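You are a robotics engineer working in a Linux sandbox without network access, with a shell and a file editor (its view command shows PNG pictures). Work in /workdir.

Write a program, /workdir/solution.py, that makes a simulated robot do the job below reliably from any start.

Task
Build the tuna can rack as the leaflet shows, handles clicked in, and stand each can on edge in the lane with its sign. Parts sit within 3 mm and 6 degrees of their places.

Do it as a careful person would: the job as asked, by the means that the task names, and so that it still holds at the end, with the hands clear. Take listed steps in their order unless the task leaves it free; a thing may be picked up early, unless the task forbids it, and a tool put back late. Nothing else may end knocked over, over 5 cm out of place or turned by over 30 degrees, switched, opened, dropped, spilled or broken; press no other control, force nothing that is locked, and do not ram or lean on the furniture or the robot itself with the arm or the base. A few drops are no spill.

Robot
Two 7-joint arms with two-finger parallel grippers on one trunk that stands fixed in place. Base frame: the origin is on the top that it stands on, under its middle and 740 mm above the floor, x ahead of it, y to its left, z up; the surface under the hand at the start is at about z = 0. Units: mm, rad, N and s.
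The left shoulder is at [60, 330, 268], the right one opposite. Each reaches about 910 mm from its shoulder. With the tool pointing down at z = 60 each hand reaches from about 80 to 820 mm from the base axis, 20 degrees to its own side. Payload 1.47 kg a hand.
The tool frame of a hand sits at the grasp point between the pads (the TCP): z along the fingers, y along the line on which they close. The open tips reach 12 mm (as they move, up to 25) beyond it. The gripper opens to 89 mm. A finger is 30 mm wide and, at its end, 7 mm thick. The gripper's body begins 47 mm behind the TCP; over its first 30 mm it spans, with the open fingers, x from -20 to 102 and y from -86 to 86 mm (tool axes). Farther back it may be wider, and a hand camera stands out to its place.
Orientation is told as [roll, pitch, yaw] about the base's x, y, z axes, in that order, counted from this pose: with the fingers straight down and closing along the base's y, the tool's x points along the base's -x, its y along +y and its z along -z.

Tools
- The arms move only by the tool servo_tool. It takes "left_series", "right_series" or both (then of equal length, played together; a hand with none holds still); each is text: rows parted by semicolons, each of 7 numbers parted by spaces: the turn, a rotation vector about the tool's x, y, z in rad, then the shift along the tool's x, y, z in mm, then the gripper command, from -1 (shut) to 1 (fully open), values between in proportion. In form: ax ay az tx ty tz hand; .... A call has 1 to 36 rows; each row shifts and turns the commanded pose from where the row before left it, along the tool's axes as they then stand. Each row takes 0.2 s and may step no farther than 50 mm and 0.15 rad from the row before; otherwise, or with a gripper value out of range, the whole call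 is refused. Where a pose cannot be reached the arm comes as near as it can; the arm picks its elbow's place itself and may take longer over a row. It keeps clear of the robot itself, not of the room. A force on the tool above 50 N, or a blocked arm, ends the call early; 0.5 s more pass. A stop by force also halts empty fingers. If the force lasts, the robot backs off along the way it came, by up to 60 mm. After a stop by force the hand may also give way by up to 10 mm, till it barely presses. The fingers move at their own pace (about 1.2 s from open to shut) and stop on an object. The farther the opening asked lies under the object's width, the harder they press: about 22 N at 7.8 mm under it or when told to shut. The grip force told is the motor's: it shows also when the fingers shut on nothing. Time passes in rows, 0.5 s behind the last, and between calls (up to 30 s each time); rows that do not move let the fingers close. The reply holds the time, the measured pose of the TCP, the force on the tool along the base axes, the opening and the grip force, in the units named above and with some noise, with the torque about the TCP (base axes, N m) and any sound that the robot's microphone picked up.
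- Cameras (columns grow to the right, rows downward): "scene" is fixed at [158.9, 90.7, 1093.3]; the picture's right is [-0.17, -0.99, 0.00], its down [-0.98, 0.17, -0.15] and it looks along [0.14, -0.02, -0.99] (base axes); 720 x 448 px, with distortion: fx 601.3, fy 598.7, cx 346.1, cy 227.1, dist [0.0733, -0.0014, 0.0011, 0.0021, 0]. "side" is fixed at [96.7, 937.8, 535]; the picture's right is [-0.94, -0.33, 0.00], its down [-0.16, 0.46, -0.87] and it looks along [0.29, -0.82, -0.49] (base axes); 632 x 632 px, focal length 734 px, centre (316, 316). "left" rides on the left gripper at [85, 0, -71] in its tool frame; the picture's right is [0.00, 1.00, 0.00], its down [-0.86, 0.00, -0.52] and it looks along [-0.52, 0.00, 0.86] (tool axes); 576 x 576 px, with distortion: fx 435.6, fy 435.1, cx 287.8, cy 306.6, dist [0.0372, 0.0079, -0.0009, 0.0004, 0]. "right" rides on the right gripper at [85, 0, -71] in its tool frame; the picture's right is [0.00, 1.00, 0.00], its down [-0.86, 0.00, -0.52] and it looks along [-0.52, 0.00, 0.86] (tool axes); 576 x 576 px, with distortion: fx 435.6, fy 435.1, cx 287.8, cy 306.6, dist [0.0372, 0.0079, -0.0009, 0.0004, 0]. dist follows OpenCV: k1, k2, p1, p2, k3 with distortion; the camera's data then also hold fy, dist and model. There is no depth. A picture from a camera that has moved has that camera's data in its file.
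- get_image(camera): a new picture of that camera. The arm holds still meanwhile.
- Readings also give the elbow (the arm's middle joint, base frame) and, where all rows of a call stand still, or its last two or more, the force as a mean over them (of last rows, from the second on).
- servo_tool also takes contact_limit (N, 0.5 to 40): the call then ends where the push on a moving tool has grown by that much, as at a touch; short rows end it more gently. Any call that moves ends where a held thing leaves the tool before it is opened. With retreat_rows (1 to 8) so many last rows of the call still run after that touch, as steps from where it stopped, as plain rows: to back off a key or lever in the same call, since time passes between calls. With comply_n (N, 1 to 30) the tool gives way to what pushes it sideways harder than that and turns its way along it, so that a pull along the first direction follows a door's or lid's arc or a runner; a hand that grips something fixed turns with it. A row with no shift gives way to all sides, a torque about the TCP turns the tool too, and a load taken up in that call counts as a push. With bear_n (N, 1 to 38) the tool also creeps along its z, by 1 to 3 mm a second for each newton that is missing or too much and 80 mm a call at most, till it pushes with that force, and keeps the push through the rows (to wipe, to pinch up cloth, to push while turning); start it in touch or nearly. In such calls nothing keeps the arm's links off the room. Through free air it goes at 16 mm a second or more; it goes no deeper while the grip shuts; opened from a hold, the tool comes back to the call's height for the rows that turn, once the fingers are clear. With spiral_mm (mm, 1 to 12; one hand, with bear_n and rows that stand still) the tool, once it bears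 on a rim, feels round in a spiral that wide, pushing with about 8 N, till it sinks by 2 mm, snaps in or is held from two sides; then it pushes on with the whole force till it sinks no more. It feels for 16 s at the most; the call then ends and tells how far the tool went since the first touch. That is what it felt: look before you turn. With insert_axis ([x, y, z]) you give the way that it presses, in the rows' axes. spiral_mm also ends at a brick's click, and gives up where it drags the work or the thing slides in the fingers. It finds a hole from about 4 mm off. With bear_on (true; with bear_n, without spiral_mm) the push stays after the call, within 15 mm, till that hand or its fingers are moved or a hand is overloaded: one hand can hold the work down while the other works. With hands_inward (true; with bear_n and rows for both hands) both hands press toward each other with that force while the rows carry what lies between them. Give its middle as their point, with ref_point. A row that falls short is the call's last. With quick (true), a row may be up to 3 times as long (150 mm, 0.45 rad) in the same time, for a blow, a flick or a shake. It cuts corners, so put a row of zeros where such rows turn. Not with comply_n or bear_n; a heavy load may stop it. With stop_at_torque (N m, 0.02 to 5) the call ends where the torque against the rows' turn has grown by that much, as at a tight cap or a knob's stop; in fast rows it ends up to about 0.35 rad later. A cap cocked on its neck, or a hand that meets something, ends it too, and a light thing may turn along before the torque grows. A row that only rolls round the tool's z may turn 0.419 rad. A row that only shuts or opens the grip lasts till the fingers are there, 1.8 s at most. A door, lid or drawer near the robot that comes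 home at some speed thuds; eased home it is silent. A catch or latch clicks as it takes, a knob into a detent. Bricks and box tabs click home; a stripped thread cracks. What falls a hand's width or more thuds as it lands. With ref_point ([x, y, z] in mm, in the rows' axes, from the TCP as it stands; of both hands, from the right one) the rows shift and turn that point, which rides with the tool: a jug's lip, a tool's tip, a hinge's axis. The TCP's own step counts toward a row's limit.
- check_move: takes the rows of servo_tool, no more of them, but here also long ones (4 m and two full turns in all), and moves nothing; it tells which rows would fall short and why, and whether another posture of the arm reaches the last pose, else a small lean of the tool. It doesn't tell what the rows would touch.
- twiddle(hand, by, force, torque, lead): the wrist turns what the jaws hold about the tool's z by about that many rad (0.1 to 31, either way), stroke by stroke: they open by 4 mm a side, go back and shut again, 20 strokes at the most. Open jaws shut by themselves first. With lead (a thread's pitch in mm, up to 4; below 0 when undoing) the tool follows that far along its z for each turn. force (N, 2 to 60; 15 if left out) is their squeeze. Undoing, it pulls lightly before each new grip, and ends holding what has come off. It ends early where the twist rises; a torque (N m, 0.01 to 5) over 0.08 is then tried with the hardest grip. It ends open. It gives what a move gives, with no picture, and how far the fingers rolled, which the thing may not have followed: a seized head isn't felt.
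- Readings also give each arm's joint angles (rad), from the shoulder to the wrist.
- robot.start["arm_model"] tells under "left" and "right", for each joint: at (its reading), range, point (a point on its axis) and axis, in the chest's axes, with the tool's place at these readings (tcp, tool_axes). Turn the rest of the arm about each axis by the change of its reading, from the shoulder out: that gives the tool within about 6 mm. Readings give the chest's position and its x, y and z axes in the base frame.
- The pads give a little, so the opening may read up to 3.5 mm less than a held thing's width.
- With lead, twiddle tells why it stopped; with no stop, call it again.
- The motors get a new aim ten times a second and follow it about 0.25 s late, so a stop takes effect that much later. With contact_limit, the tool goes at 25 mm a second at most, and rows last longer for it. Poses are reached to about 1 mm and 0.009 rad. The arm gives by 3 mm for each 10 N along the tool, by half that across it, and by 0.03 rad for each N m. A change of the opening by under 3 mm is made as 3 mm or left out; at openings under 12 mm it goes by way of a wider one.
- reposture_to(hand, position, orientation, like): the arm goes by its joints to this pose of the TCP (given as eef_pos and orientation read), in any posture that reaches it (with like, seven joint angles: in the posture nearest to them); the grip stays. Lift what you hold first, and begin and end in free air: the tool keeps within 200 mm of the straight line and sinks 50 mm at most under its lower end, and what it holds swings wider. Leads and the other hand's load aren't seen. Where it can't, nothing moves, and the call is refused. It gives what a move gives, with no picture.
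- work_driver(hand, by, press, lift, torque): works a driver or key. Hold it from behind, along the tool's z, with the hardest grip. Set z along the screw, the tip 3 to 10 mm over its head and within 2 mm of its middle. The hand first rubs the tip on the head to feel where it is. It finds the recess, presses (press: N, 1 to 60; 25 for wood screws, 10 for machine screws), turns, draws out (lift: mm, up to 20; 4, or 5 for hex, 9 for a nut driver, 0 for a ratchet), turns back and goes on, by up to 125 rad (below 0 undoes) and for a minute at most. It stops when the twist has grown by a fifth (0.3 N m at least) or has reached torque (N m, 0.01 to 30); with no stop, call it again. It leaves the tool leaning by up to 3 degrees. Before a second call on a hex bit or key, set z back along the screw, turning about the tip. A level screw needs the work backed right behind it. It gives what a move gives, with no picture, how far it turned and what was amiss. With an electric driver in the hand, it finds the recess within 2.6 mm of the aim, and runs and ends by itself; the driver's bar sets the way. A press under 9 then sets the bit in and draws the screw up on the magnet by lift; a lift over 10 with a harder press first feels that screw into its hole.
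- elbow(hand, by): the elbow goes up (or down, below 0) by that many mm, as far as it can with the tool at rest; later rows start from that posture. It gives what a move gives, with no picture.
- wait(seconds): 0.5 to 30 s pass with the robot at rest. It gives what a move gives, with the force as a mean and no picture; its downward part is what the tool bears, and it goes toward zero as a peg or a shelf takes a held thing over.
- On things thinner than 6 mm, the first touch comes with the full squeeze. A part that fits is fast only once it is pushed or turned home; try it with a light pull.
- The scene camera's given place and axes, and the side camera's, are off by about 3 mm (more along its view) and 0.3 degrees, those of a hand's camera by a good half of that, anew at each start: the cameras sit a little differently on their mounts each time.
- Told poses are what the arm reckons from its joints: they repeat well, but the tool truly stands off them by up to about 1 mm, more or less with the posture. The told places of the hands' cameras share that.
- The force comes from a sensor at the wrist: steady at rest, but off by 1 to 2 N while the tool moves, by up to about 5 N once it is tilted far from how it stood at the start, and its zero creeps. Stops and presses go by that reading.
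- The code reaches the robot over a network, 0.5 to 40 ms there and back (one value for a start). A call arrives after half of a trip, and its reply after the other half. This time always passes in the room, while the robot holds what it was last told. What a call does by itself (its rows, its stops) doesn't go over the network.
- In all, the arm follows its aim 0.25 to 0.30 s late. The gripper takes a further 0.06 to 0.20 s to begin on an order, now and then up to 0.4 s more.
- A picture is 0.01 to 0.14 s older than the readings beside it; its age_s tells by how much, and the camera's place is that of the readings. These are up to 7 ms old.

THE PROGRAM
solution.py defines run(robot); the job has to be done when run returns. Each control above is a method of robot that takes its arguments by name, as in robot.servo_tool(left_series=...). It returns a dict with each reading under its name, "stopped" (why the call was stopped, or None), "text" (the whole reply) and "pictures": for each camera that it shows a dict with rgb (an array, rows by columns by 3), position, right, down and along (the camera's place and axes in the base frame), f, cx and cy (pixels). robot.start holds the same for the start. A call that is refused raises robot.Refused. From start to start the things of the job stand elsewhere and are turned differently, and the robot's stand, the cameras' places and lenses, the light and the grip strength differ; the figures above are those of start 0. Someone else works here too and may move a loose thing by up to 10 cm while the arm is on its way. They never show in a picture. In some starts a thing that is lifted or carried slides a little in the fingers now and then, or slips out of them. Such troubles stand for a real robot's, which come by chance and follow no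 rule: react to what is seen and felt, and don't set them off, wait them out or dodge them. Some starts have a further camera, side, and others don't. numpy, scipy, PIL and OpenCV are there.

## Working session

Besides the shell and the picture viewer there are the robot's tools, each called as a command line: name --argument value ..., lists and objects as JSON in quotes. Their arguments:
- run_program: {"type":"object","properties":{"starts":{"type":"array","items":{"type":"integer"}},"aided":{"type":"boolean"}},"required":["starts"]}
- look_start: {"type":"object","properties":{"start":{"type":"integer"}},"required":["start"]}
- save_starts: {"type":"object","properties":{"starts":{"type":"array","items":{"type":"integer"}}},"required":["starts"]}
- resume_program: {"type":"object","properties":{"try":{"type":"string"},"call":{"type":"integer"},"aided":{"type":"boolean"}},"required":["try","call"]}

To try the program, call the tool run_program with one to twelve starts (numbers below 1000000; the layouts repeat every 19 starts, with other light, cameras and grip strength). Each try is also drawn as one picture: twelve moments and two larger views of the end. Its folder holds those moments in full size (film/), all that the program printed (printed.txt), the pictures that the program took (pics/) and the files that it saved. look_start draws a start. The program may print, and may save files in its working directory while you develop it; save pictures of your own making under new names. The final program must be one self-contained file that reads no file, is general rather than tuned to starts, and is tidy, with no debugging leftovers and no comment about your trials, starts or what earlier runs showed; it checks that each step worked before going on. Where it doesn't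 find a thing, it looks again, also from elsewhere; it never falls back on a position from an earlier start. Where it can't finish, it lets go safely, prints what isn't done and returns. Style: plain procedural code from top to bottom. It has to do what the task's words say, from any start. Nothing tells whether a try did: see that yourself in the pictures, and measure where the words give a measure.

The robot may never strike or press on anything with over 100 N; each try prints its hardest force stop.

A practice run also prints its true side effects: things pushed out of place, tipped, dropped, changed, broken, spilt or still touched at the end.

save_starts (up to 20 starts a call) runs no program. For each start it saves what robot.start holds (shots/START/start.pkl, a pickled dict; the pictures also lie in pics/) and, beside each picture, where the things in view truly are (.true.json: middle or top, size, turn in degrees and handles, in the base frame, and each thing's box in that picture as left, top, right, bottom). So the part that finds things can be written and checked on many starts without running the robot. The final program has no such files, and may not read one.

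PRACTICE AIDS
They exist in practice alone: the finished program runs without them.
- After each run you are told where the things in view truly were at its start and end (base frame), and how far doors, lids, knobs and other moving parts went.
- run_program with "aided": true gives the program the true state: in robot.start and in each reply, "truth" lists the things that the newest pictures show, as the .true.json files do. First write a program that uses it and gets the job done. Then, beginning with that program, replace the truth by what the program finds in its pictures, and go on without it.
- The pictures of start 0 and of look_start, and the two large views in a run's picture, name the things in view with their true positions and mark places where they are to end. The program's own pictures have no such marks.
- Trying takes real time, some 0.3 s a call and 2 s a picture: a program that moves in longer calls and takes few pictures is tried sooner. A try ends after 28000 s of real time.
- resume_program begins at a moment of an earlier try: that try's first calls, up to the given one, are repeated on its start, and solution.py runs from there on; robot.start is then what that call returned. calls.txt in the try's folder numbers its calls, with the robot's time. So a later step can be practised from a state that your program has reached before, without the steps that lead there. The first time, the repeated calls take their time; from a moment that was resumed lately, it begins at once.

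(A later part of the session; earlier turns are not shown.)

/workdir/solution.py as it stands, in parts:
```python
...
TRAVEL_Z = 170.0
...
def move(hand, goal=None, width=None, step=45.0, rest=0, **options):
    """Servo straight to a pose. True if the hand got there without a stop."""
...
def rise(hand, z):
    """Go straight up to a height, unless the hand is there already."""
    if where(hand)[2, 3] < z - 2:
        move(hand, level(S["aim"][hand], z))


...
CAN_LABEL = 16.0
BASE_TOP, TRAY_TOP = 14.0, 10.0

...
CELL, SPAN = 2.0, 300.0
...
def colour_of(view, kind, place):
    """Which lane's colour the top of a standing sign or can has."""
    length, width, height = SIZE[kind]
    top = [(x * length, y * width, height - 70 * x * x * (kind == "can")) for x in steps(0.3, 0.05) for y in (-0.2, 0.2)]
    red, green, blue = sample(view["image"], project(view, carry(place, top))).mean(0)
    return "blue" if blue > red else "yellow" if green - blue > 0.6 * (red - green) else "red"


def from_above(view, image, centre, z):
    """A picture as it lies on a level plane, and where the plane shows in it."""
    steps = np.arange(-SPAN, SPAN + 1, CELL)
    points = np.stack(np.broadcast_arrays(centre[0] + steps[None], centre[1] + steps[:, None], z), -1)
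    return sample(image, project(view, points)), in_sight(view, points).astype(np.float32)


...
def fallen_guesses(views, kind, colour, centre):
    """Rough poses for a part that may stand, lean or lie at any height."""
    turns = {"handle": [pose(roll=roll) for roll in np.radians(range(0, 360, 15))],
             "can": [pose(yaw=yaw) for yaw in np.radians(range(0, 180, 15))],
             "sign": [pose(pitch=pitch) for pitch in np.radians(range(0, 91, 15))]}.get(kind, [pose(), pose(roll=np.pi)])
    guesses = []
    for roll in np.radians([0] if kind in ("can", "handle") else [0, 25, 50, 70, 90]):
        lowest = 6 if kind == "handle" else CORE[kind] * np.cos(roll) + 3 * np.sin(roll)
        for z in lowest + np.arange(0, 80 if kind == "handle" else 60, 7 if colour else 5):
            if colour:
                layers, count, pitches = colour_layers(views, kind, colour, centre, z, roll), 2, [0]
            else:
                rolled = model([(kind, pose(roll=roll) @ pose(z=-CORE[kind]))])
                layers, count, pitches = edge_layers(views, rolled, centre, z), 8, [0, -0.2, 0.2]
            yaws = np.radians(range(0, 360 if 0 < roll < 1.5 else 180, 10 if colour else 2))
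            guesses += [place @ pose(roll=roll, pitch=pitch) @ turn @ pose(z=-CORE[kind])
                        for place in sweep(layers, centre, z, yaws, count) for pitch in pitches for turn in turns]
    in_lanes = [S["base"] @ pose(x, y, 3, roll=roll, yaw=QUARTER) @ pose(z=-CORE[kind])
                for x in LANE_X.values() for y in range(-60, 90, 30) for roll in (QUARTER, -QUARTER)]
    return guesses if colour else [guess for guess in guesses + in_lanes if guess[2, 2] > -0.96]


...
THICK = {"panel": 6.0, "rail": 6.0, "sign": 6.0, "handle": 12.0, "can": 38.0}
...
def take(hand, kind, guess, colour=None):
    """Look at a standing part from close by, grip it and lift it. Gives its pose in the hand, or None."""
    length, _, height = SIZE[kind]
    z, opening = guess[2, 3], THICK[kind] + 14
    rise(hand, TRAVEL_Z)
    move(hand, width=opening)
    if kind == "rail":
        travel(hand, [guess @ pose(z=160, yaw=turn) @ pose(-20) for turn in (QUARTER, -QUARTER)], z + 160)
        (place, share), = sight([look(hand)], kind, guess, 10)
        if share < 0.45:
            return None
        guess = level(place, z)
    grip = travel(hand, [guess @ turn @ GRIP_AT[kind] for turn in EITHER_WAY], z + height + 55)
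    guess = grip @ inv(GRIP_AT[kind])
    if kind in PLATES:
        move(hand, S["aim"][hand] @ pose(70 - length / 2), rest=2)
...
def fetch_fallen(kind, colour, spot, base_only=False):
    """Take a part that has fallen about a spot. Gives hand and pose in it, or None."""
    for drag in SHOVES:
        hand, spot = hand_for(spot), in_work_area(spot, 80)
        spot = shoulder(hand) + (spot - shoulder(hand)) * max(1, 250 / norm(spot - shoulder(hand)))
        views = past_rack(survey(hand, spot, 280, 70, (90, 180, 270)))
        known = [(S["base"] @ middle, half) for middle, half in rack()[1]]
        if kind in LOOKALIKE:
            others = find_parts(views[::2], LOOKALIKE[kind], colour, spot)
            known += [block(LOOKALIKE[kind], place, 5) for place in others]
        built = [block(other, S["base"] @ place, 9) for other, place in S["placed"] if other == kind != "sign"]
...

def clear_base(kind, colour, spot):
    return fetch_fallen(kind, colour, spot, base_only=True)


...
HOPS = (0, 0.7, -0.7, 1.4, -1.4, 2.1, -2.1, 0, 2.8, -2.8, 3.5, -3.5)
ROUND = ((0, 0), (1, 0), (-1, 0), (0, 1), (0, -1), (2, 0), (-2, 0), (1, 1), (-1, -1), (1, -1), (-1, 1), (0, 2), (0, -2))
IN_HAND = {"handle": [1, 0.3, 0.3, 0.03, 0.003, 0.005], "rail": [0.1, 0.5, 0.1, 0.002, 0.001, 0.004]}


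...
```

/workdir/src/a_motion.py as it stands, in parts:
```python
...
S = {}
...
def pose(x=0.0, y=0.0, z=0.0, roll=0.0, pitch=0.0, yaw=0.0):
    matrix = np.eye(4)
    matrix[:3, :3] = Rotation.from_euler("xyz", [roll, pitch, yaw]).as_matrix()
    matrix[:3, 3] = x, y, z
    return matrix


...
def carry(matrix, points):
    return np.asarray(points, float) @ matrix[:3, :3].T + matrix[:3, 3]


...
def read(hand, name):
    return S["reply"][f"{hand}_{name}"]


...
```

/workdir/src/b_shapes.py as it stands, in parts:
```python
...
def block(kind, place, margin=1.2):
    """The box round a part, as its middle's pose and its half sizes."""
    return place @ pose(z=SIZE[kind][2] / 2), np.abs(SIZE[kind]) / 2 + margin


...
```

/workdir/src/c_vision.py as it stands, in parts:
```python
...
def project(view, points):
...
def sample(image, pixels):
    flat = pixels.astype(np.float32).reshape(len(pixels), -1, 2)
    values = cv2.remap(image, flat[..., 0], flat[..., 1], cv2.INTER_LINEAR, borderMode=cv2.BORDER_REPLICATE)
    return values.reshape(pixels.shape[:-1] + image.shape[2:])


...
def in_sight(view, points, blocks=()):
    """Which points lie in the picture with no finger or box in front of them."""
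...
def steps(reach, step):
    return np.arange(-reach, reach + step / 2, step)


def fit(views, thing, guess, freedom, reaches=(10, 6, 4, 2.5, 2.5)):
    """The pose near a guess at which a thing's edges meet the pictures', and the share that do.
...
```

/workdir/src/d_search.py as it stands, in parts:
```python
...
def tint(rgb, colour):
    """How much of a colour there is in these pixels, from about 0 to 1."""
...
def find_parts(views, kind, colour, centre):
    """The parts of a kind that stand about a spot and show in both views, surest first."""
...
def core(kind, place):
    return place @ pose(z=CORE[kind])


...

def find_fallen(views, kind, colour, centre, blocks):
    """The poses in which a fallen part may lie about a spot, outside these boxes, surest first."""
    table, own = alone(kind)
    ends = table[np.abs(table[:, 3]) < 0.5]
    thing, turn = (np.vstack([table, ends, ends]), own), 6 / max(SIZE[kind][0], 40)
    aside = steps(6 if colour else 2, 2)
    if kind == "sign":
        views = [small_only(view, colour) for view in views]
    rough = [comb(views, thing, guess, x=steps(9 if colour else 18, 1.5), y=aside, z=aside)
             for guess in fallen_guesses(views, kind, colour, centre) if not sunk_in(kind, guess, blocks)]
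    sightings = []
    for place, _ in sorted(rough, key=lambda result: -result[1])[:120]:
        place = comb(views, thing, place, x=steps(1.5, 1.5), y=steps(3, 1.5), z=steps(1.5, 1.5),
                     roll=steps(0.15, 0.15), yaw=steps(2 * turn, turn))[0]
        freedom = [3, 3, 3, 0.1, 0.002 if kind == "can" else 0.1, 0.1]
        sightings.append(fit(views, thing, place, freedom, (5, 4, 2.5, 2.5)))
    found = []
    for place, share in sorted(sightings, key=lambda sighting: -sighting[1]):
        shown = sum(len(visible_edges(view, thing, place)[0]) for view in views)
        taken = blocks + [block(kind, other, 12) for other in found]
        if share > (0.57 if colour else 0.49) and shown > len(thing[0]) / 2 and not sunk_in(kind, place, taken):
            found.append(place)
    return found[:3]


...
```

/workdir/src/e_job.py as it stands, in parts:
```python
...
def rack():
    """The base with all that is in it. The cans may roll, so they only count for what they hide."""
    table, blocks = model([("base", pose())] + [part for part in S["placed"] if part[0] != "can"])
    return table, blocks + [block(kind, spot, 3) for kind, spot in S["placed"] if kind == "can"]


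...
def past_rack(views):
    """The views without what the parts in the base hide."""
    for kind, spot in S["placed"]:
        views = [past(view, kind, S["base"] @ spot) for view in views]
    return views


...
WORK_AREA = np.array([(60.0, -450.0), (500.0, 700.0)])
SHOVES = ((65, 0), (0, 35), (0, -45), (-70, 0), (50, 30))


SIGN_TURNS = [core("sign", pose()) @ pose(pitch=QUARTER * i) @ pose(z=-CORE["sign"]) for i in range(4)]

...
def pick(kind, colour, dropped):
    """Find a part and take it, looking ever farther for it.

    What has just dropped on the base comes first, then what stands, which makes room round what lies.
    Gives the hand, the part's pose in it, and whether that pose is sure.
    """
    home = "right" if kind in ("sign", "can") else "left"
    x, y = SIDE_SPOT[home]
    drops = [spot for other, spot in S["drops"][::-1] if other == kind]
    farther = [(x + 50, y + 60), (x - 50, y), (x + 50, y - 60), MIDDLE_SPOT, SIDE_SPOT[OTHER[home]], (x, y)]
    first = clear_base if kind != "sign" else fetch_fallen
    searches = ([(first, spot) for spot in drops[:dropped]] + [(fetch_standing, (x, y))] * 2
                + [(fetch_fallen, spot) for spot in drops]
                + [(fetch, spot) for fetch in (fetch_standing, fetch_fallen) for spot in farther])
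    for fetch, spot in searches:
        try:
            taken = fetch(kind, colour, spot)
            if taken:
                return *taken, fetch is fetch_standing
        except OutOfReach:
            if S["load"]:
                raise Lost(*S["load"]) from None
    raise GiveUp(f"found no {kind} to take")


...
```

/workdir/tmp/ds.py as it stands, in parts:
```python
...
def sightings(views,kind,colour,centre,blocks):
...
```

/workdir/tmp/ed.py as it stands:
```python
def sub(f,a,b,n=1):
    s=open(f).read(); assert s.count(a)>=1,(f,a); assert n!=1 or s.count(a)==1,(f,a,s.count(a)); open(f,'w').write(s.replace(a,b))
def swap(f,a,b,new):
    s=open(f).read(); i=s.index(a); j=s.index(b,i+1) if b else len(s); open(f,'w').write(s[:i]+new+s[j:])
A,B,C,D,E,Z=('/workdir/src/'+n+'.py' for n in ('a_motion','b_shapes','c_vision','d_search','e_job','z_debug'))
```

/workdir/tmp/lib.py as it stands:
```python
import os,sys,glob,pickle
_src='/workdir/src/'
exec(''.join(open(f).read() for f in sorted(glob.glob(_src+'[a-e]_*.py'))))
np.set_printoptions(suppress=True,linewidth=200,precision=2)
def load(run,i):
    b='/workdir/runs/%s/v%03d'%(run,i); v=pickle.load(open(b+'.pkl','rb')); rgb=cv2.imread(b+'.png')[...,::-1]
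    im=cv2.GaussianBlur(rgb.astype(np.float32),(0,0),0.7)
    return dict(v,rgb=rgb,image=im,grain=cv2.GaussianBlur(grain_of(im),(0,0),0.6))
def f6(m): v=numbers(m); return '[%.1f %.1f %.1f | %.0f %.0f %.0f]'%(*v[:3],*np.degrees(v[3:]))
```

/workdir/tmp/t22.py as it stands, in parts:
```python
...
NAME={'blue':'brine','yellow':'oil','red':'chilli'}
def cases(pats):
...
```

```bash
cd /workdir && python3 - <<'E'
exec(open('/workdir/tmp/ed.py').read())
sub(D,'''def find_fallen(views''','''def colour_share(views, colour, place):
    """How much of a sign at this pose has its colour in the pictures."""
    points = carry(core("sign", place), [(x, 0, z) for x in steps(15, 3) for z in steps(15, 3)])
    shown = np.concatenate([tint(sample(view["image"], project(view, points)), colour)[in_sight(view, points)]
                            for view in views])
    return (shown > 0.2).sum() / (len(shown) + 20)


def find_fallen(views''')
sub(D,'''        sightings.append(fit(views, thing, place, freedom, (5, 4, 2.5, 2.5)))
    found = []
    for place, share in sorted(sightings, key=lambda sighting: -sighting[1]):
''','''        place, share = fit(views, thing, place, freedom, (5, 4, 2.5, 2.5))
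        sightings.append((share + (colour_share(views, colour, place) / 2 if kind == "sign" else 0), share, place))
    found = []
    for _, share, place in sorted(sightings, key=lambda sighting: -sighting[0]):
''')
sub(E,'''    for fetch, spot in searches:
        try:
''','''    deadline = S["reply"]["time_s"] + SEARCH_TIME
    for fetch, spot in searches:
        if S["reply"]["time_s"] > deadline:
            break
        try:
''')
sub(E,'''SHOVES = ((65, 0), (0, 35), (0, -45), (-70, 0), (50, 30))


SIGN_TURNS''','''SHOVES = ((65, 0), (0, 35), (0, -45), (-70, 0), (50, 30))
SEARCH_TIME = 1200.0
SIGN_TURNS''')
E
cat > tmp/t26.py <<'E'
exec(open('/workdir/tmp/t22.py').read().split("if __name__")[0])
cs=list(cases(['032_*'])); cs=[c for c in cs if c[1]=='red'][:5]+[c for c in cs if c[1]!='red'][3:7]
o=list(cases(['031_start10[3479]'])); cs+=o[::3]
for n,(run,col,ids) in enumerate(cs[:20]):
    if n%2!=int(sys.argv[1]): continue
    vs=[load(run,i) for i in ids]; S.update(base=vs[0]['base'],placed=vs[0]['placed'])
    T={tuple(t['centre']):t for v in vs for t in v['truth'] or [] if NAME[col] in t['name'] and 'sign' in t['name']}
    spot=np.mean([(v['hand']@pose(70))[:2,3] for v in vs],0)
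    views=past_rack(vs); known=[(S['base']@m,h) for m,h in rack()[1]]
    known+=[block('can',p,5) for p in find_parts(views[::2],'can',col,spot)]
    P=find_fallen(views,'sign',col,spot,known)
    tr=list(T)[0] if T else None
    print(run[1:3],run[-3:],col[0],ids[0],tr and np.round(tr).astype(int),tr and round(T[tr]['tilt']),*['%.0f/%.2f'%(norm(core('sign',p)[:3,3]-(tr or 0)),colour_share(views,col,p)) for p in P],flush=True)
E
export OMP_NUM_THREADS=1; (timeout 330 python3 tmp/t26.py 0 > tmp/o0 & timeout 330 python3 tmp/t26.py 1 > tmp/o1; wait); cat tmp/o0 tmp/o1 | sort
```

```text
31 103 b 62 [ 287 -187   18] 108 3/0.70
31 103 y 89 [230 -74  28] 0 3/0.90 196/0.07
31 104 b 37 [ 252 -130   28] 0 224/0.70 3/0.38
31 104 r 116 [138 -60   3] 90 2/0.70 234/0.54
31 104 r 96 [258  63  32] 18 1/0.86 220/0.26
31 104 y 71 [241  16  26] 51 1/0.94
31 107 b 68 [207   7  24] 53 295/0.49 1/0.58 328/0.67
31 107 b 90 [131  40   3] 90 1/0.72
31 107 y 115 [205 -96  27] 90 1/0.92
31 107 y 136 [178  71   3] 90
31 107 y 152 [178  71   3] 90
32 112 r 105 [393 -49  17] 90 17/0.77 171/0.61
32 112 r 73 [399 -26  32] 22 2/0.82
32 112 r 80 [393 -49  17] 90 17/0.77
32 112 r 90 [393 -49  17] 90 17/0.79
32 112 r 96 [393 -49  17] 90 168/0.59
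32 112 y 31 [336 -23  17] 90 2/0.88
32 112 y 37 [163  12   3] 90 3/0.93
32 112 y 44 [ 253 -117   13] 90 2/0.94
32 112 y 50 [180  -7   3] 90 2/0.94 201/0.06
```

```bash
cd /workdir && python3 - <<'E'
exec(open('/workdir/tmp/lib.py').read())
ims=[]
for run,p,ids in (('032_start112',(393,-49,17),(80,81,82)),('032_start112',(393,-49,17),(83,84,85))):
    row=[]
    for i in ids:
        v=load(run,i); u,w=project(v,np.array([p],float))[0].astype(int)
        im=cv2.copyMakeBorder(v['rgb'],100,100,100,100,cv2.BORDER_CONSTANT)[w+10:w+190,u+10:u+190]
        row.append(cv2.resize(im,None,fx=1.5,fy=1.5,interpolation=cv2.INTER_CUBIC))
    ims.append(np.hstack(row))
cv2.imwrite('tmp/m.png',np.vstack(ims)[...,::-1])
E
```

```text
(no output)
```

View /workdir/tmp/m.png

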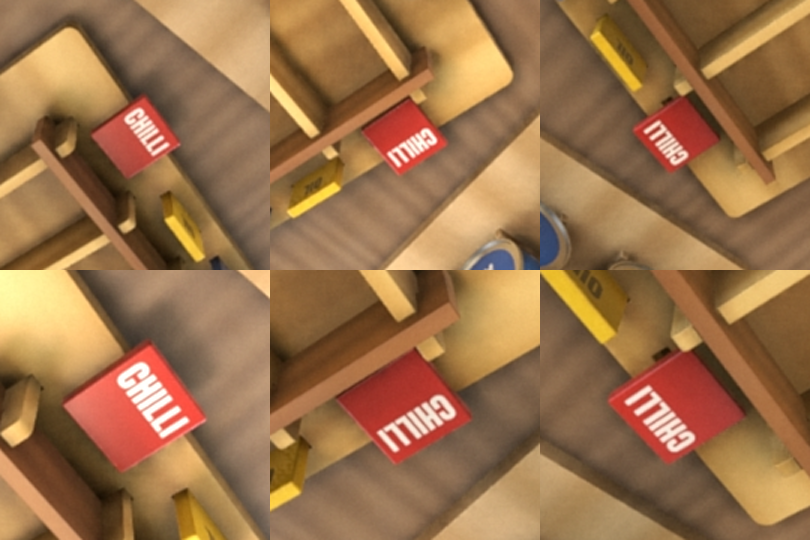

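```bash
cd /workdir && python3 - <<'E'
exec(open('/workdir/tmp/ed.py').read())
swap(D,'def colour_share(','def find_fallen(','')
sub(D,'''        place, share = fit(views, thing, place, freedom, (5, 4, 2.5, 2.5))
        sightings.append((share + (colour_share(views, colour, place) / 2 if kind == "sign" else 0), share, place))
    found = []
    for _, share, place in sorted(sightings, key=lambda sighting: -sighting[0]):
''','''        sightings.append(fit(views, thing, place, freedom, (5, 4, 2.5, 2.5)))
    found = []
    for place, share in sorted(sightings, key=lambda sighting: -sighting[1]):
''')
sub(D,'''    top = [(x * length, y * width, height - 70 * x * x * (kind == "can")) for x in steps(0.3, 0.05) for y in (-0.2, 0.2)]
''','''    top = [(x * length, y * width, height - 70 * x * x * (kind == "can"))
           for x in steps(0.3, 0.05) for y in (-0.2, 0.2)]
''')
sub(D,'''    steps = np.arange(-SPAN, SPAN + 1, CELL)
    points = np.stack(np.broadcast_arrays(centre[0] + steps[None], centre[1] + steps[:, None], z), -1)
''','''    marks = steps(SPAN, CELL)
    points = np.stack(np.broadcast_arrays(centre[0] + marks[None], centre[1] + marks[:, None], z), -1)
''')
sub(E,'''ROUND = ((0, 0), (1, 0), (-1, 0), (0, 1), (0, -1), (2, 0), (-2, 0), (1, 1), (-1, -1), (1, -1), (-1, 1), (0, 2), (0, -2))
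''','''ROUND = ((0, 0), (1, 0), (-1, 0), (0, 1), (0, -1), (2, 0), (-2, 0),
         (1, 1), (-1, -1), (1, -1), (-1, 1), (0, 2), (0, -2))
''')
sub(E,'''    z, opening = guess[2, 3], THICK[kind] + 14
    rise(hand, TRAVEL_Z)
    move(hand, width=opening)
''','''    z, width = guess[2, 3], THICK[kind] + 14
    rise(hand, TRAVEL_Z)
    move(hand, width=width)
''')
sub(E,'''    move(hand, width=opening)
    return None
''','''    move(hand, width=width)
    return None
''')
sub(E,'''    """Take a part that has fallen about a spot. Gives hand and pose in it, or None."""
''','''    """Take a part that has fallen about a spot, moving it first if it lies badly. Gives hand and pose, or None."""
''')
sub(E,'''def clear_base(kind, colour, spot):
''','''def clear_base(kind, colour, spot):
    """Take a part that has fallen on the base."""
''')
E
cat src/[a-e]_*.py > solution.py; python3 -m py_compile solution.py; awk 'length>120{print FILENAME": "FNR": "length}' solution.py; wc -l solution.py; python3 -m pyflakes solution.py 2>&1 | head; python3 - <<'E'
import ast,re
s=open('/workdir/solution.py').read(); t=ast.parse(s)
names=[n.name for n in t.body if isinstance(n,(ast.FunctionDef,ast.ClassDef))]+[x.id for n in t.body if isinstance(n,ast.Assign) for tt in n.targets for x in ast.walk(tt) if isinstance(x,ast.Name)]
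print('unused',[n for n in names if len(re.findall(r'\b%s\b'%n,s))<2])
import builtins,symtable
g=set(names)|{'cv2','np','inv','norm','fft','least_squares','Rotation'}|set(dir(builtins))
def walk(tb):
    for y in tb.get_symbols():
        if y.is_global() and y.is_referenced() and y.get_name() not in g: print('undefined',tb.get_name(),y.get_name())
    for c in tb.get_children(): walk(c)
walk(symtable.symtable(s,'s','exec'))
E
grep -n "open(\|truth\|pickle" solution.py; diff <(cat keep/src_030/[a-e]_*.py) solution.py | grep '^[<>]' | wc -l; cp -r src keep/src_033; cp solution.py keep/final_033.py
```

```text
solution.py: 691: 121
1387 solution.py
python3.13: No module named pyflakes
unused ['run', 'TRAY_TOP']
undefined top i
72
```

```bash
cd /workdir && sed -n 691p solution.py; python3 - <<'E'
exec(open('/workdir/tmp/ed.py').read())
sub(B,"BASE_TOP, TRAY_TOP = 14.0, 10.0","BASE_TOP = 14.0")
sub(D,'''             "sign": [pose(pitch=pitch) for pitch in np.radians(range(0, 91, 15))]}.get(kind, [pose(), pose(roll=np.pi)])
''','''             "sign": [pose(pitch=pitch) for pitch in np.radians(range(0, 91, 15))],
             "panel": [pose(), pose(roll=np.pi)], "rail": [pose(), pose(roll=np.pi)]}[kind]
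''')
E
cat src/[a-e]_*.py > solution.py; python3 -m py_compile solution.py; awk 'length>120{print FILENAME": "FNR": "length}' solution.py; rm -rf keep/src_033; cp -r src keep/src_033; cp solution.py keep/final_033.py; grep -n -A5 'turns = {"handle"' solution.py
```

```text
             "sign": [pose(pitch=pitch) for pitch in np.radians(range(0, 91, 15))]}.get(kind, [pose(), pose(roll=np.pi)])
689:    turns = {"handle": [pose(roll=roll) for roll in np.radians(range(0, 360, 15))],
690-             "can": [pose(yaw=yaw) for yaw in np.radians(range(0, 180, 15))],
691-             "sign": [pose(pitch=pitch) for pitch in np.radians(range(0, 91, 15))],
692-             "panel": [pose(), pose(roll=np.pi)], "rail": [pose(), pose(roll=np.pi)]}[kind]
693-    guesses = []
694-    for roll in np.radians([0] if kind in ("can", "handle") else [0, 25, 50, 70, 90]):
```

run_program --starts '[200,201,202,203,204,205,206,207,208,209,210,211]'

```text
start 200: the program ran to its end; ended at 979 s after 719 calls; force stops 0; side effects: none; picture: runs/033_start200/film.png
truly, at the start (base frame, mm): can rack base middle [257.0, 49.0, 7.0], turned 160.0 degrees; lane panel middle [370.0, 460.0, 30.0], turned -1.0 degrees; lane panel middle [370.0, 415.0, 30.0], turned -1.0 degrees; lane panel middle [369.0, 370.0, 30.0], turned -1.0 degrees; lane panel middle [369.0, 325.0, 30.0], turned -1.0 degrees; cross rail middle [244.0, 381.0, 27.0], turned -91.0 degrees; cross rail middle [199.0, 382.0, 27.0], turned -91.0 degrees; brine sign middle [215.0, -250.0, 28.0], turned -90.0 degrees; brine tuna can middle [406.0, -335.0, 43.0], turned -180.0 degrees; brine tuna can middle [316.0, -165.0, 43.0], turned -180.0 degrees; oil sign middle [215.0, -335.0, 28.0], turned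 -90.0 degrees; oil tuna can middle [406.0, -165.0, 43.0], turned -180.0 degrees; oil tuna can middle [316.0, -250.0, 43.0], turned -180.0 degrees; chilli sign middle [215.0, -165.0, 28.0], turned -90.0 degrees; chilli tuna can middle [406.0, -250.0, 43.0], turned -180.0 degrees; chilli tuna can middle [316.0, -335.0, 43.0], turned -180.0 degrees
truly, at the end (base frame, mm): can rack base middle [257.0, 47.0, 7.0], turned 160.0 degrees; lane panel middle [175.0, 64.0, 26.0], turned -110.0 degrees; lane panel middle [227.0, 45.0, 26.0], turned -110.0 degrees; lane panel middle [330.0, 7.0, 26.0], turned -110.0 degrees; lane panel middle [279.0, 26.0, 26.0], turned -110.0 degrees; cross rail middle [227.0, -34.0, 33.0], turned -20.0 degrees; cross rail middle [278.0, 105.0, 33.0], turned 160.0 degrees; brine sign middle [339.0, 112.0, 23.0], turned -20.0 degrees; brine tuna can middle [317.0, 51.0, 47.0], turned -110.0 degrees; brine tuna can middle [294.0, -16.0, 47.0], turned -110.0 degrees; oil sign middle [287.0, 131.0, 23.0], turned 160.0 degrees; oil tuna can middle [265.0, 70.0, 47.0], turned -110.0 degrees; oil tuna can middle [242.0, 5.0, 47.0], turned -110.0 degrees; chilli sign middle [236.0, 150.0, 23.0], turned -20.0 degrees; chilli tuna can middle [213.0, 89.0, 47.0], turned -110.0 degrees; chilli tuna can middle [188.0, 24.0, 47.0], turned -110.0 degrees
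The rack is built and filled.

start 201: the program ran to its end; ended at 732 s after 590 calls; force stops 0; side effects: none; picture: runs/033_start201/film.png
truly, at the start (base frame, mm): can rack base middle [285.0, 100.0, 7.0], turned -90.0 degrees; lane panel middle [361.0, 496.0, 30.0], turned 1.0 degrees; lane panel middle [361.0, 451.0, 30.0], turned 1.0 degrees; lane panel middle [362.0, 406.0, 30.0], turned 1.0 degrees; lane panel middle [363.0, 361.0, 30.0], turned 1.0 degrees; cross rail middle [237.0, 414.0, 27.0], turned -89.0 degrees; cross rail middle [192.0, 413.0, 27.0], turned -89.0 degrees; brine sign middle [215.0, -201.0, 28.0], turned -88.0 degrees; brine tuna can middle [409.0, -280.0, 43.0], turned -178.0 degrees; brine tuna can middle [314.0, -113.0, 43.0], turned -178.0 degrees; oil sign middle [218.0, -286.0, 28.0], turned -88.0 degrees; oil tuna can middle [404.0, -110.0, 43.0], turned -178.0 degrees; oil tuna can middle [316.0, -197.0, 43.0], turned -178.0 degrees; chilli sign middle [213.0, -116.0, 28.0], turned -88.0 degrees; chilli tuna can middle [406.0, -195.0, 43.0], turned -178.0 degrees; chilli tuna can middle [319.0, -282.0, 43.0], turned -178.0 degrees
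truly, at the end (base frame, mm): can rack base middle [288.0, 101.0, 7.0], turned -90.0 degrees; lane panel middle [299.0, 18.0, 26.0], turned 0.0 degrees; lane panel middle [299.0, 73.0, 26.0], turned 0.0 degrees; lane panel middle [300.0, 183.0, 26.0], turned 0.0 degrees; lane panel middle [300.0, 128.0, 26.0], turned 0.0 degrees; cross rail middle [373.0, 100.0, 33.0], turned 90.0 degrees; cross rail middle [225.0, 101.0, 33.0], turned 90.0 degrees; brine sign middle [198.0, 157.0, 23.0], turned 90.0 degrees; brine tuna can middle [336.0, 158.0, 47.0], turned 179.0 degrees; brine tuna can middle [268.0, 158.0, 47.0], turned 180.0 degrees; oil sign middle [198.0, 102.0, 23.0], turned 90.0 degrees; oil tuna can middle [267.0, 101.0, 47.0], turned 180.0 degrees; oil tuna can middle [336.0, 101.0, 47.0], turned 180.0 degrees; chilli sign middle [198.0, 46.0, 23.0], turned -90.0 degrees; chilli tuna can middle [336.0, 45.0, 47.0], turned 180.0 degrees; chilli tuna can middle [268.0, 46.0, 47.0], turned 180.0 degrees
The rack is built and filled.

start 202: the program ran to its end; ended at 1086 s after 762 calls; force stops 0; side effects: none; picture: runs/033_start202/film.png
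truly, at the start (base frame, mm): can rack base middle [295.0, 150.0, 7.0], turned -88.0 degrees; lane panel middle [365.0, 560.0, 30.0], turned 0.0 degrees; lane panel middle [365.0, 515.0, 30.0], turned 0.0 degrees; lane panel middle [365.0, 470.0, 30.0], turned 0.0 degrees; lane panel middle [365.0, 425.0, 30.0], turned 0.0 degrees; cross rail middle [240.0, 480.0, 27.0], turned -90.0 degrees; cross rail middle [195.0, 480.0, 27.0], turned -90.0 degrees; brine sign middle [215.0, -150.0, 28.0], turned -90.0 degrees; brine tuna can middle [406.0, -235.0, 43.0], turned -180.0 degrees; brine tuna can middle [316.0, -65.0, 43.0], turned -180.0 degrees; oil sign middle [215.0, -235.0, 28.0], turned -90.0 degrees; oil tuna can middle [406.0, -65.0, 43.0], turned -180.0 degrees; oil tuna can middle [316.0, -150.0, 43.0], turned -180.0 degrees; chilli sign middle [215.0, -65.0, 28.0], turned -90.0 degrees; chilli tuna can middle [406.0, -150.0, 43.0], turned -180.0 degrees; chilli tuna can middle [316.0, -235.0, 43.0], turned -180.0 degrees
truly, at the end (base frame, mm): can rack base middle [296.0, 151.0, 7.0], turned -88.0 degrees; lane panel middle [307.0, 179.0, 26.0], turned -178.0 degrees; lane panel middle [306.0, 234.0, 26.0], turned -178.0 degrees; lane panel middle [310.0, 69.0, 26.0], turned 2.0 degrees; lane panel middle [309.0, 124.0, 26.0], turned 2.0 degrees; cross rail middle [234.0, 149.0, 33.0], turned 92.0 degrees; cross rail middle [382.0, 154.0, 33.0], turned 92.0 degrees; brine sign middle [204.0, 203.0, 23.0], turned -88.0 degrees; brine tuna can middle [275.0, 206.0, 47.0], turned -178.0 degrees; brine tuna can middle [343.0, 209.0, 47.0], turned -178.0 degrees; oil sign middle [206.0, 148.0, 23.0], turned 92.0 degrees; oil tuna can middle [276.0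, 150.0, 47.0], turned -178.0 degrees; oil tuna can middle [345.0, 152.0, 47.0], turned -178.0 degrees; chilli sign middle [208.0, 93.0, 23.0], turned -88.0 degrees; chilli tuna can middle [277.0, 95.0, 47.0], turned -178.0 degrees; chilli tuna can middle [346.0, 96.0, 47.0], turned -178.0 degrees
The rack is built and filled.

start 203: the program ran to its end; ended at 722 s after 555 calls; force stops 0; side effects: none; picture: runs/033_start203/film.png
truly, at the start (base frame, mm): can rack base middle [335.0, 50.0, 7.0], turned -90.0 degrees; lane panel middle [422.0, 458.0, 30.0], turned -2.0 degrees; lane panel middle [421.0, 413.0, 30.0], turned -2.0 degrees; lane panel middle [419.0, 368.0, 30.0], turned -2.0 degrees; lane panel middle [418.0, 323.0, 30.0], turned -2.0 degrees; cross rail middle [295.0, 381.0, 27.0], turned -92.0 degrees; cross rail middle [250.0, 383.0, 27.0], turned -92.0 degrees; brine sign middle [249.0, -237.0, 28.0], turned -95.0 degrees; brine tuna can middle [431.0, -339.0, 43.0], turned 175.0 degrees; brine tuna can middle [358.0, -162.0, 43.0], turned 175.0 degrees; oil sign middle [241.0, -321.0, 28.0], turned -95.0 degrees; oil tuna can middle [448.0, -170.0, 43.0], turned 175.0 degrees; oil tuna can middle [350.0, -246.0, 43.0], turned 175.0 degrees; chilli sign middle [258.0, -152.0, 28.0], turned -95.0 degrees; chilli tuna can middle [439.0, -255.0, 43.0], turned 175.0 degrees; chilli tuna can middle [342.0, -331.0, 43.0], turned 175.0 degrees
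truly, at the end (base frame, mm): can rack base middle [337.0, 52.0, 7.0], turned -90.0 degrees; lane panel middle [349.0, -31.0, 26.0], turned 0.0 degrees; lane panel middle [349.0, 79.0, 26.0], turned 0.0 degrees; lane panel middle [350.0, 134.0, 26.0], turned 0.0 degrees; lane panel middle [349.0, 24.0, 26.0], turned 0.0 degrees; cross rail middle [275.0, 52.0, 33.0], turned -90.0 degrees; cross rail middle [423.0, 51.0, 33.0], turned 90.0 degrees; brine sign middle [248.0, 107.0, 23.0], turned 90.0 degrees; brine tuna can middle [317.0, 107.0, 47.0], turned -180.0 degrees; brine tuna can middle [386.0, 109.0, 47.0], turned 180.0 degrees; oil sign middle [248.0, 52.0, 23.0], turned 90.0 degrees; oil tuna can middle [386.0, 51.0, 47.0], turned 180.0 degrees; oil tuna can middle [317.0, 51.0, 47.0], turned 180.0 degrees; chilli sign middle [248.0, -4.0, 23.0], turned -90.0 degrees; chilli tuna can middle [386.0, -5.0, 47.0], turned 180.0 degrees; chilli tuna can middle [318.0, -5.0, 47.0], turned 180.0 degrees
The rack is built and filled.

start 204: the program ran to its end; ended at 679 s after 549 calls; force stops 0; side effects: none; picture: runs/033_start204/film.png
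truly, at the start (base frame, mm): can rack base middle [298.0, 98.0, 7.0], turned -88.0 degrees; lane panel middle [364.0, 497.0, 30.0], turned 0.0 degrees; lane panel middle [364.0, 452.0, 30.0], turned 0.0 degrees; lane panel middle [363.0, 407.0, 30.0], turned 0.0 degrees; lane panel middle [363.0, 362.0, 30.0], turned 0.0 degrees; cross rail middle [238.0, 418.0, 27.0], turned -90.0 degrees; cross rail middle [193.0, 418.0, 27.0], turned -90.0 degrees; brine sign middle [212.0, -204.0, 28.0], turned -89.0 degrees; brine tuna can middle [404.0, -286.0, 43.0], turned -179.0 degrees; brine tuna can middle [311.0, -117.0, 43.0], turned -179.0 degrees; oil sign middle [213.0, -289.0, 28.0], turned -89.0 degrees; oil tuna can middle [401.0, -116.0, 43.0], turned -179.0 degrees; oil tuna can middle [313.0, -202.0, 43.0], turned -179.0 degrees; chilli sign middle [210.0, -119.0, 28.0], turned -89.0 degrees; chilli tuna can middle [403.0, -201.0, 43.0], turned -179.0 degrees; chilli tuna can middle [314.0, -287.0, 43.0], turned -179.0 degrees
truly, at the end (base frame, mm): can rack base middle [300.0, 100.0, 7.0], turned -88.0 degrees; lane panel middle [312.0, 73.0, 26.0], turned 2.0 degrees; lane panel middle [309.0, 183.0, 26.0], turned 2.0 degrees; lane panel middle [311.0, 128.0, 26.0], turned 2.0 degrees; lane panel middle [314.0, 18.0, 26.0], turned 2.0 degrees; cross rail middle [385.0, 103.0, 33.0], turned 92.0 degrees; cross rail middle [238.0, 98.0, 33.0], turned 92.0 degrees; brine sign middle [208.0, 152.0, 23.0], turned 92.0 degrees; brine tuna can middle [279.0, 156.0, 47.0], turned -178.0 degrees; brine tuna can middle [347.0, 158.0, 47.0], turned -178.0 degrees; oil sign middle [210.0, 97.0, 23.0], turned 92.0 degrees; oil tuna can middle [278.0, 99.0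, 47.0], turned -178.0 degrees; oil tuna can middle [348.0, 101.0, 47.0], turned -178.0 degrees; chilli sign middle [211.0, 42.0, 23.0], turned -88.0 degrees; chilli tuna can middle [349.0, 46.0, 47.0], turned -178.0 degrees; chilli tuna can middle [282.0, 44.0, 47.0], turned -178.0 degrees
The rack is built and filled.

start 205: the program ran to its end; ended at 712 s after 588 calls; force stops 0; side effects: none; picture: runs/033_start205/film.png
truly, at the start (base frame, mm): can rack base middle [289.0, 88.0, 7.0], turned -94.0 degrees; lane panel middle [356.0, 500.0, 30.0], turned 1.0 degrees; lane panel middle [357.0, 455.0, 30.0], turned 1.0 degrees; lane panel middle [357.0, 410.0, 30.0], turned 1.0 degrees; lane panel middle [358.0, 365.0, 30.0], turned 1.0 degrees; cross rail middle [232.0, 419.0, 27.0], turned -89.0 degrees; cross rail middle [187.0, 418.0, 27.0], turned -89.0 degrees; brine sign middle [211.0, -201.0, 28.0], turned -91.0 degrees; brine tuna can middle [401.0, -287.0, 43.0], turned 179.0 degrees; brine tuna can middle [313.0, -116.0, 43.0], turned 179.0 degrees; oil sign middle [210.0, -286.0, 28.0], turned -91.0 degrees; oil tuna can middle [403.0, -117.0, 43.0], turned 179.0 degrees; oil tuna can middle [312.0, -201.0, 43.0], turned 179.0 degrees; chilli sign middle [212.0, -116.0, 28.0], turned -91.0 degrees; chilli tuna can middle [402.0, -202.0, 43.0], turned 179.0 degrees; chilli tuna can middle [311.0, -286.0, 43.0], turned 179.0 degrees
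truly, at the end (base frame, mm): can rack base middle [292.0, 88.0, 7.0], turned -95.0 degrees; lane panel middle [297.0, 5.0, 26.0], turned -5.0 degrees; lane panel middle [302.0, 60.0, 26.0], turned -5.0 degrees; lane panel middle [311.0, 169.0, 26.0], turned -5.0 degrees; lane panel middle [306.0, 114.0, 26.0], turned -5.0 degrees; cross rail middle [377.0, 81.0, 33.0], turned 85.0 degrees; cross rail middle [230.0, 93.0, 33.0], turned 85.0 degrees; brine sign middle [207.0, 151.0, 23.0], turned 85.0 degrees; brine tuna can middle [279.0, 146.0, 47.0], turned 175.0 degrees; brine tuna can middle [345.0, 140.0, 47.0], turned 175.0 degrees; oil sign middle [203.0, 96.0, 23.0], turned 85.0 degrees; oil tuna can middle [267.0, 89.0, 47.0], turned 176.0 degrees; oil tuna can middle [341.0, 84.0, 47.0], turned 175.0 degrees; chilli sign middle [198.0, 41.0, 23.0], turned -95.0 degrees; chilli tuna can middle [336.0, 28.0, 47.0], turned 175.0 degrees; chilli tuna can middle [268.0, 35.0, 47.0], turned 175.0 degrees
The rack is built and filled.

start 206: the program ran to its end; ended at 800 s after 668 calls; force stops 0; side effects: none; picture: runs/033_start206/film.png
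truly, at the start (base frame, mm): can rack base middle [287.0, 98.0, 7.0], turned -92.0 degrees; lane panel middle [351.0, 506.0, 30.0], turned 3.0 degrees; lane panel middle [354.0, 461.0, 30.0], turned 3.0 degrees; lane panel middle [356.0, 416.0, 30.0], turned 3.0 degrees; lane panel middle [359.0, 371.0, 30.0], turned 3.0 degrees; cross rail middle [231.0, 419.0, 27.0], turned -87.0 degrees; cross rail middle [186.0, 416.0, 27.0], turned -87.0 degrees; brine sign middle [215.0, -200.0, 28.0], turned -90.0 degrees; brine tuna can middle [406.0, -285.0, 43.0], turned -180.0 degrees; brine tuna can middle [316.0, -115.0, 43.0], turned -180.0 degrees; oil sign middle [215.0, -285.0, 28.0], turned -90.0 degrees; oil tuna can middle [406.0, -115.0, 43.0], turned -180.0 degrees; oil tuna can middle [316.0, -200.0, 43.0], turned -180.0 degrees; chilli sign middle [215.0, -115.0, 28.0], turned -90.0 degrees; chilli tuna can middle [406.0, -200.0, 43.0], turned -180.0 degrees; chilli tuna can middle [316.0, -285.0, 43.0], turned -180.0 degrees
truly, at the end (base frame, mm): can rack base middle [289.0, 98.0, 7.0], turned -92.0 degrees; lane panel middle [299.0, 15.0, 26.0], turned -2.0 degrees; lane panel middle [300.0, 70.0, 26.0], turned -2.0 degrees; lane panel middle [303.0, 180.0, 26.0], turned -2.0 degrees; lane panel middle [302.0, 125.0, 26.0], turned -2.0 degrees; cross rail middle [375.0, 96.0, 33.0], turned 88.0 degrees; cross rail middle [227.0, 100.0, 33.0], turned 88.0 degrees; brine sign middle [201.0, 156.0, 23.0], turned 88.0 degrees; brine tuna can middle [271.0, 155.0, 47.0], turned 178.0 degrees; brine tuna can middle [339.0, 153.0, 47.0], turned 178.0 degrees; oil sign middle [200.0, 101.0, 23.0], turned 88.0 degrees; oil tuna can middle [269.0, 99.0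, 47.0], turned 178.0 degrees; oil tuna can middle [338.0, 97.0, 47.0], turned 178.0 degrees; chilli sign middle [198.0, 46.0, 23.0], turned -92.0 degrees; chilli tuna can middle [337.0, 41.0, 47.0], turned 178.0 degrees; chilli tuna can middle [268.0, 43.0, 47.0], turned 178.0 degrees
The rack is built and filled.

start 207: the program ran to its end; ended at 776 s after 605 calls; force stops 0; side effects: none; picture: runs/033_start207/film.png
truly, at the start (base frame, mm): can rack base middle [366.0, 60.0, 7.0], turned -12.0 degrees; lane panel middle [415.0, 460.0, 30.0], turned 0.0 degrees; lane panel middle [415.0, 415.0, 30.0], turned 0.0 degrees; lane panel middle [415.0, 370.0, 30.0], turned 0.0 degrees; lane panel middle [415.0, 325.0, 30.0], turned 0.0 degrees; cross rail middle [290.0, 380.0, 27.0], turned -90.0 degrees; cross rail middle [245.0, 380.0, 27.0], turned -90.0 degrees; brine sign middle [264.0, -250.0, 28.0], turned -87.0 degrees; brine tuna can middle [459.0, -324.0, 43.0], turned -177.0 degrees; brine tuna can middle [360.0, -160.0, 43.0], turned -177.0 degrees; oil sign middle [269.0, -335.0, 28.0], turned -87.0 degrees; oil tuna can middle [450.0, -155.0, 43.0], turned -177.0 degrees; oil tuna can middle [365.0, -244.0, 43.0], turned -177.0 degrees; chilli sign middle [259.0, -165.0, 28.0], turned -87.0 degrees; chilli tuna can middle [455.0, -239.0, 43.0], turned -177.0 degrees; chilli tuna can middle [369.0, -329.0, 43.0], turned -177.0 degrees
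truly, at the end (base frame, mm): can rack base middle [365.0, 59.0, 7.0], turned -13.0 degrees; lane panel middle [448.0, 53.0, 26.0], turned -103.0 degrees; lane panel middle [341.0, 77.0, 26.0], turned -103.0 degrees; lane panel middle [287.0, 89.0, 26.0], turned -103.0 degrees; lane panel middle [395.0, 65.0, 26.0], turned -103.0 degrees; cross rail middle [351.0, -1.0, 33.0], turned 168.0 degrees; cross rail middle [384.0, 143.0, 33.0], turned 168.0 degrees; brine sign middle [292.0, -17.0, 23.0], turned 167.0 degrees; brine tuna can middle [306.0, 51.0, 47.0], turned -103.0 degrees; brine tuna can middle [320.0, 115.0, 47.0], turned 77.0 degrees; oil sign middle [346.0, -29.0, 23.0], turned 168.0 degrees; oil tuna can middle [361.0, 41.0, 47.0], turned -103.0 degrees; oil tuna can middle [376.0, 106.0, 47.0], turned -102.0 degrees; chilli sign middle [400.0, -41.0, 23.0], turned -12.0 degrees; chilli tuna can middle [431.0, 94.0, 47.0], turned -102.0 degrees; chilli tuna can middle [416.0, 28.0, 47.0], turned -103.0 degrees
The rack is built and filled.

start 208: the program ran to its end; ended at 800 s after 658 calls; force stops 0; side effects: none; picture: runs/033_start208/film.png
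truly, at the start (base frame, mm): can rack base middle [243.0, 104.0, 7.0], turned 92.0 degrees; lane panel middle [368.0, 507.0, 30.0], turned -2.0 degrees; lane panel middle [367.0, 462.0, 30.0], turned -2.0 degrees; lane panel middle [365.0, 417.0, 30.0], turned -2.0 degrees; lane panel middle [364.0, 372.0, 30.0], turned -2.0 degrees; cross rail middle [241.0, 431.0, 27.0], turned -92.0 degrees; cross rail middle [196.0, 433.0, 27.0], turned -92.0 degrees; brine sign middle [215.0, -200.0, 28.0], turned -90.0 degrees; brine tuna can middle [406.0, -285.0, 43.0], turned 180.0 degrees; brine tuna can middle [316.0, -115.0, 43.0], turned -180.0 degrees; oil sign middle [215.0, -285.0, 28.0], turned -90.0 degrees; oil tuna can middle [406.0, -115.0, 43.0], turned 180.0 degrees; oil tuna can middle [316.0, -200.0, 43.0], turned -180.0 degrees; chilli sign middle [215.0, -115.0, 28.0], turned -90.0 degrees; chilli tuna can middle [406.0, -200.0, 43.0], turned 180.0 degrees; chilli tuna can middle [316.0, -285.0, 43.0], turned -180.0 degrees
truly, at the end (base frame, mm): can rack base middle [245.0, 104.0, 7.0], turned 92.0 degrees; lane panel middle [232.0, 131.0, 26.0], turned 2.0 degrees; lane panel middle [230.0, 186.0, 26.0], turned 2.0 degrees; lane panel middle [236.0, 22.0, 26.0], turned 2.0 degrees; lane panel middle [234.0, 77.0, 26.0], turned 2.0 degrees; cross rail middle [159.0, 101.0, 33.0], turned 92.0 degrees; cross rail middle [307.0, 107.0, 33.0], turned 92.0 degrees; brine sign middle [337.0, 53.0, 23.0], turned 92.0 degrees; brine tuna can middle [273.0, 50.0, 47.0], turned -178.0 degrees; brine tuna can middle [200.0, 47.0, 47.0], turned 2.0 degrees; oil sign middle [335.0, 107.0, 23.0], turned 92.0 degrees; oil tuna can middle [266.0, 106.0,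 47.0], turned 2.0 degrees; oil tuna can middle [200.0, 103.0, 47.0], turned -177.0 degrees; chilli sign middle [333.0, 163.0, 23.0], turned -88.0 degrees; chilli tuna can middle [268.0, 162.0, 47.0], turned -178.0 degrees; chilli tuna can middle [197.0, 160.0, 47.0], turned -178.0 degrees
The rack is built and filled.

start 209: the program ran to its end; ended at 680 s after 521 calls; force stops 0; side effects: none; picture: runs/033_start209/film.png
truly, at the start (base frame, mm): can rack base middle [302.0, 104.0, 7.0], turned -19.0 degrees; lane panel middle [415.0, 510.0, 30.0], turned 0.0 degrees; lane panel middle [415.0, 465.0, 30.0], turned 0.0 degrees; lane panel middle [415.0, 420.0, 30.0], turned 0.0 degrees; lane panel middle [415.0, 375.0, 30.0], turned 0.0 degrees; cross rail middle [290.0, 430.0, 27.0], turned -90.0 degrees; cross rail middle [245.0, 430.0, 27.0], turned -90.0 degrees; brine sign middle [265.0, -200.0, 28.0], turned -90.0 degrees; brine tuna can middle [456.0, -285.0, 43.0], turned 180.0 degrees; brine tuna can middle [366.0, -115.0, 43.0], turned -180.0 degrees; oil sign middle [265.0, -285.0, 28.0], turned -90.0 degrees; oil tuna can middle [456.0, -115.0, 43.0], turned 180.0 degrees; oil tuna can middle [366.0, -200.0, 43.0], turned -180.0 degrees; chilli sign middle [265.0, -115.0, 28.0], turned -90.0 degrees; chilli tuna can middle [456.0, -200.0, 43.0], turned 180.0 degrees; chilli tuna can middle [366.0, -285.0, 43.0], turned -180.0 degrees
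truly, at the end (base frame, mm): can rack base middle [301.0, 102.0, 7.0], turned -19.0 degrees; lane panel middle [383.0, 87.0, 26.0], turned -109.0 degrees; lane panel middle [331.0, 105.0, 26.0], turned -109.0 degrees; lane panel middle [279.0, 122.0, 26.0], turned -109.0 degrees; lane panel middle [227.0, 140.0, 26.0], turned -109.0 degrees; cross rail middle [328.0, 184.0, 33.0], turned 161.0 degrees; cross rail middle [281.0, 44.0, 33.0], turned -19.0 degrees; brine sign middle [220.0, 34.0, 23.0], turned -19.0 degrees; brine tuna can middle [241.0, 100.0, 47.0], turned -109.0 degrees; brine tuna can middle [262.0, 163.0, 47.0], turned 71.0 degrees; oil sign middle [272.0, 17.0, 23.0], turned 161.0 degrees; oil tuna can middle [295.0, 83.0, 47.0], turned -109.0 degrees; oil tuna can middle [317.0, 148.0, 47.0], turned -109.0 degrees; chilli sign middle [324.0, -1.0, 23.0], turned -19.0 degrees; chilli tuna can middle [348.0, 65.0, 47.0], turned -109.0 degrees; chilli tuna can middle [370.0, 130.0, 47.0], turned -109.0 degrees
The rack is built and filled.

start 210: the program ran to its end; ended at 758 s after 584 calls; force stops 0; side effects: none; picture: runs/033_start210/film.png
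truly, at the start (base frame, mm): can rack base middle [288.0, 117.0, 7.0], turned -90.0 degrees; lane panel middle [365.0, 510.0, 30.0], turned 0.0 degrees; lane panel middle [365.0, 465.0, 30.0], turned 0.0 degrees; lane panel middle [365.0, 420.0, 30.0], turned 0.0 degrees; lane panel middle [365.0, 375.0, 30.0], turned 0.0 degrees; cross rail middle [240.0, 430.0, 27.0], turned -90.0 degrees; cross rail middle [195.0, 430.0, 27.0], turned -90.0 degrees; brine sign middle [215.0, -200.0, 28.0], turned -90.0 degrees; brine tuna can middle [406.0, -285.0, 43.0], turned 180.0 degrees; brine tuna can middle [316.0, -115.0, 43.0], turned -180.0 degrees; oil sign middle [215.0, -285.0, 28.0], turned -90.0 degrees; oil tuna can middle [406.0, -115.0, 43.0], turned 180.0 degrees; oil tuna can middle [316.0, -200.0, 43.0], turned -180.0 degrees; chilli sign middle [215.0, -115.0, 28.0], turned -90.0 degrees; chilli tuna can middle [406.0, -200.0, 43.0], turned 180.0 degrees; chilli tuna can middle [316.0, -285.0, 43.0], turned -180.0 degrees
truly, at the end (base frame, mm): can rack base middle [291.0, 117.0, 7.0], turned -90.0 degrees; lane panel middle [303.0, 35.0, 26.0], turned 180.0 degrees; lane panel middle [303.0, 90.0, 26.0], turned 0.0 degrees; lane panel middle [303.0, 145.0, 26.0], turned 0.0 degrees; lane panel middle [304.0, 200.0, 26.0], turned 0.0 degrees; cross rail middle [377.0, 117.0, 33.0], turned 90.0 degrees; cross rail middle [229.0, 118.0, 33.0], turned -90.0 degrees; brine sign middle [202.0, 173.0, 23.0], turned 90.0 degrees; brine tuna can middle [271.0, 174.0, 47.0], turned 180.0 degrees; brine tuna can middle [339.0, 173.0, 47.0], turned 180.0 degrees; oil sign middle [201.0, 118.0, 23.0], turned 90.0 degrees; oil tuna can middle [271.0, 117.0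, 47.0], turned 180.0 degrees; oil tuna can middle [339.0, 118.0, 47.0], turned 180.0 degrees; chilli sign middle [201.0, 63.0, 23.0], turned -90.0 degrees; chilli tuna can middle [339.0, 61.0, 47.0], turned 180.0 degrees; chilli tuna can middle [271.0, 62.0, 47.0], turned 179.0 degrees
The rack is built and filled.

start 211: the program ran to its end; ended at 827 s after 694 calls; force stops 0; side effects: none; picture: runs/033_start211/film.png
truly, at the start (base frame, mm): can rack base middle [246.0, 87.0, 7.0], turned -86.0 degrees; lane panel middle [365.0, 510.0, 30.0], turned 0.0 degrees; lane panel middle [365.0, 465.0, 30.0], turned 0.0 degrees; lane panel middle [365.0, 420.0, 30.0], turned 0.0 degrees; lane panel middle [365.0, 375.0, 30.0], turned 0.0 degrees; cross rail middle [240.0, 430.0, 27.0], turned -90.0 degrees; cross rail middle [195.0, 430.0, 27.0], turned -90.0 degrees; brine sign middle [215.0, -200.0, 28.0], turned -90.0 degrees; brine tuna can middle [406.0, -285.0, 43.0], turned 180.0 degrees; brine tuna can middle [316.0, -115.0, 43.0], turned -180.0 degrees; oil sign middle [215.0, -285.0, 28.0], turned -90.0 degrees; oil tuna can middle [406.0, -115.0, 43.0], turned 180.0 degrees; oil tuna can middle [316.0, -200.0, 43.0], turned -180.0 degrees; chilli sign middle [215.0, -115.0, 28.0], turned -90.0 degrees; chilli tuna can middle [406.0, -200.0, 43.0], turned 180.0 degrees; chilli tuna can middle [316.0, -285.0, 43.0], turned -180.0 degrees
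truly, at the end (base frame, mm): can rack base middle [249.0, 89.0, 7.0], turned -86.0 degrees; lane panel middle [262.0, 62.0, 26.0], turned 4.0 degrees; lane panel middle [266.0, 7.0, 26.0], turned 4.0 degrees; lane panel middle [259.0, 117.0, 26.0], turned 4.0 degrees; lane panel middle [255.0, 171.0, 26.0], turned 4.0 degrees; cross rail middle [334.0, 94.0, 33.0], turned 94.0 degrees; cross rail middle [187.0, 85.0, 33.0], turned 94.0 degrees; brine sign middle [156.0, 138.0, 23.0], turned 94.0 degrees; brine tuna can middle [226.0, 144.0, 47.0], turned -177.0 degrees; brine tuna can middle [294.0, 148.0, 47.0], turned -177.0 degrees; oil sign middle [159.0, 83.0, 23.0], turned 94.0 degrees; oil tuna can middle [229.0, 88.0, 47.0], turned -176.0 degrees; oil tuna can middle [297.0, 91.0, 47.0], turned -176.0 degrees; chilli sign middle [163.0, 28.0, 23.0], turned -86.0 degrees; chilli tuna can middle [232.0, 31.0, 47.0], turned -176.0 degrees; chilli tuna can middle [300.0, 36.0, 47.0], turned -176.0 degrees
The rack is built and filled.
```

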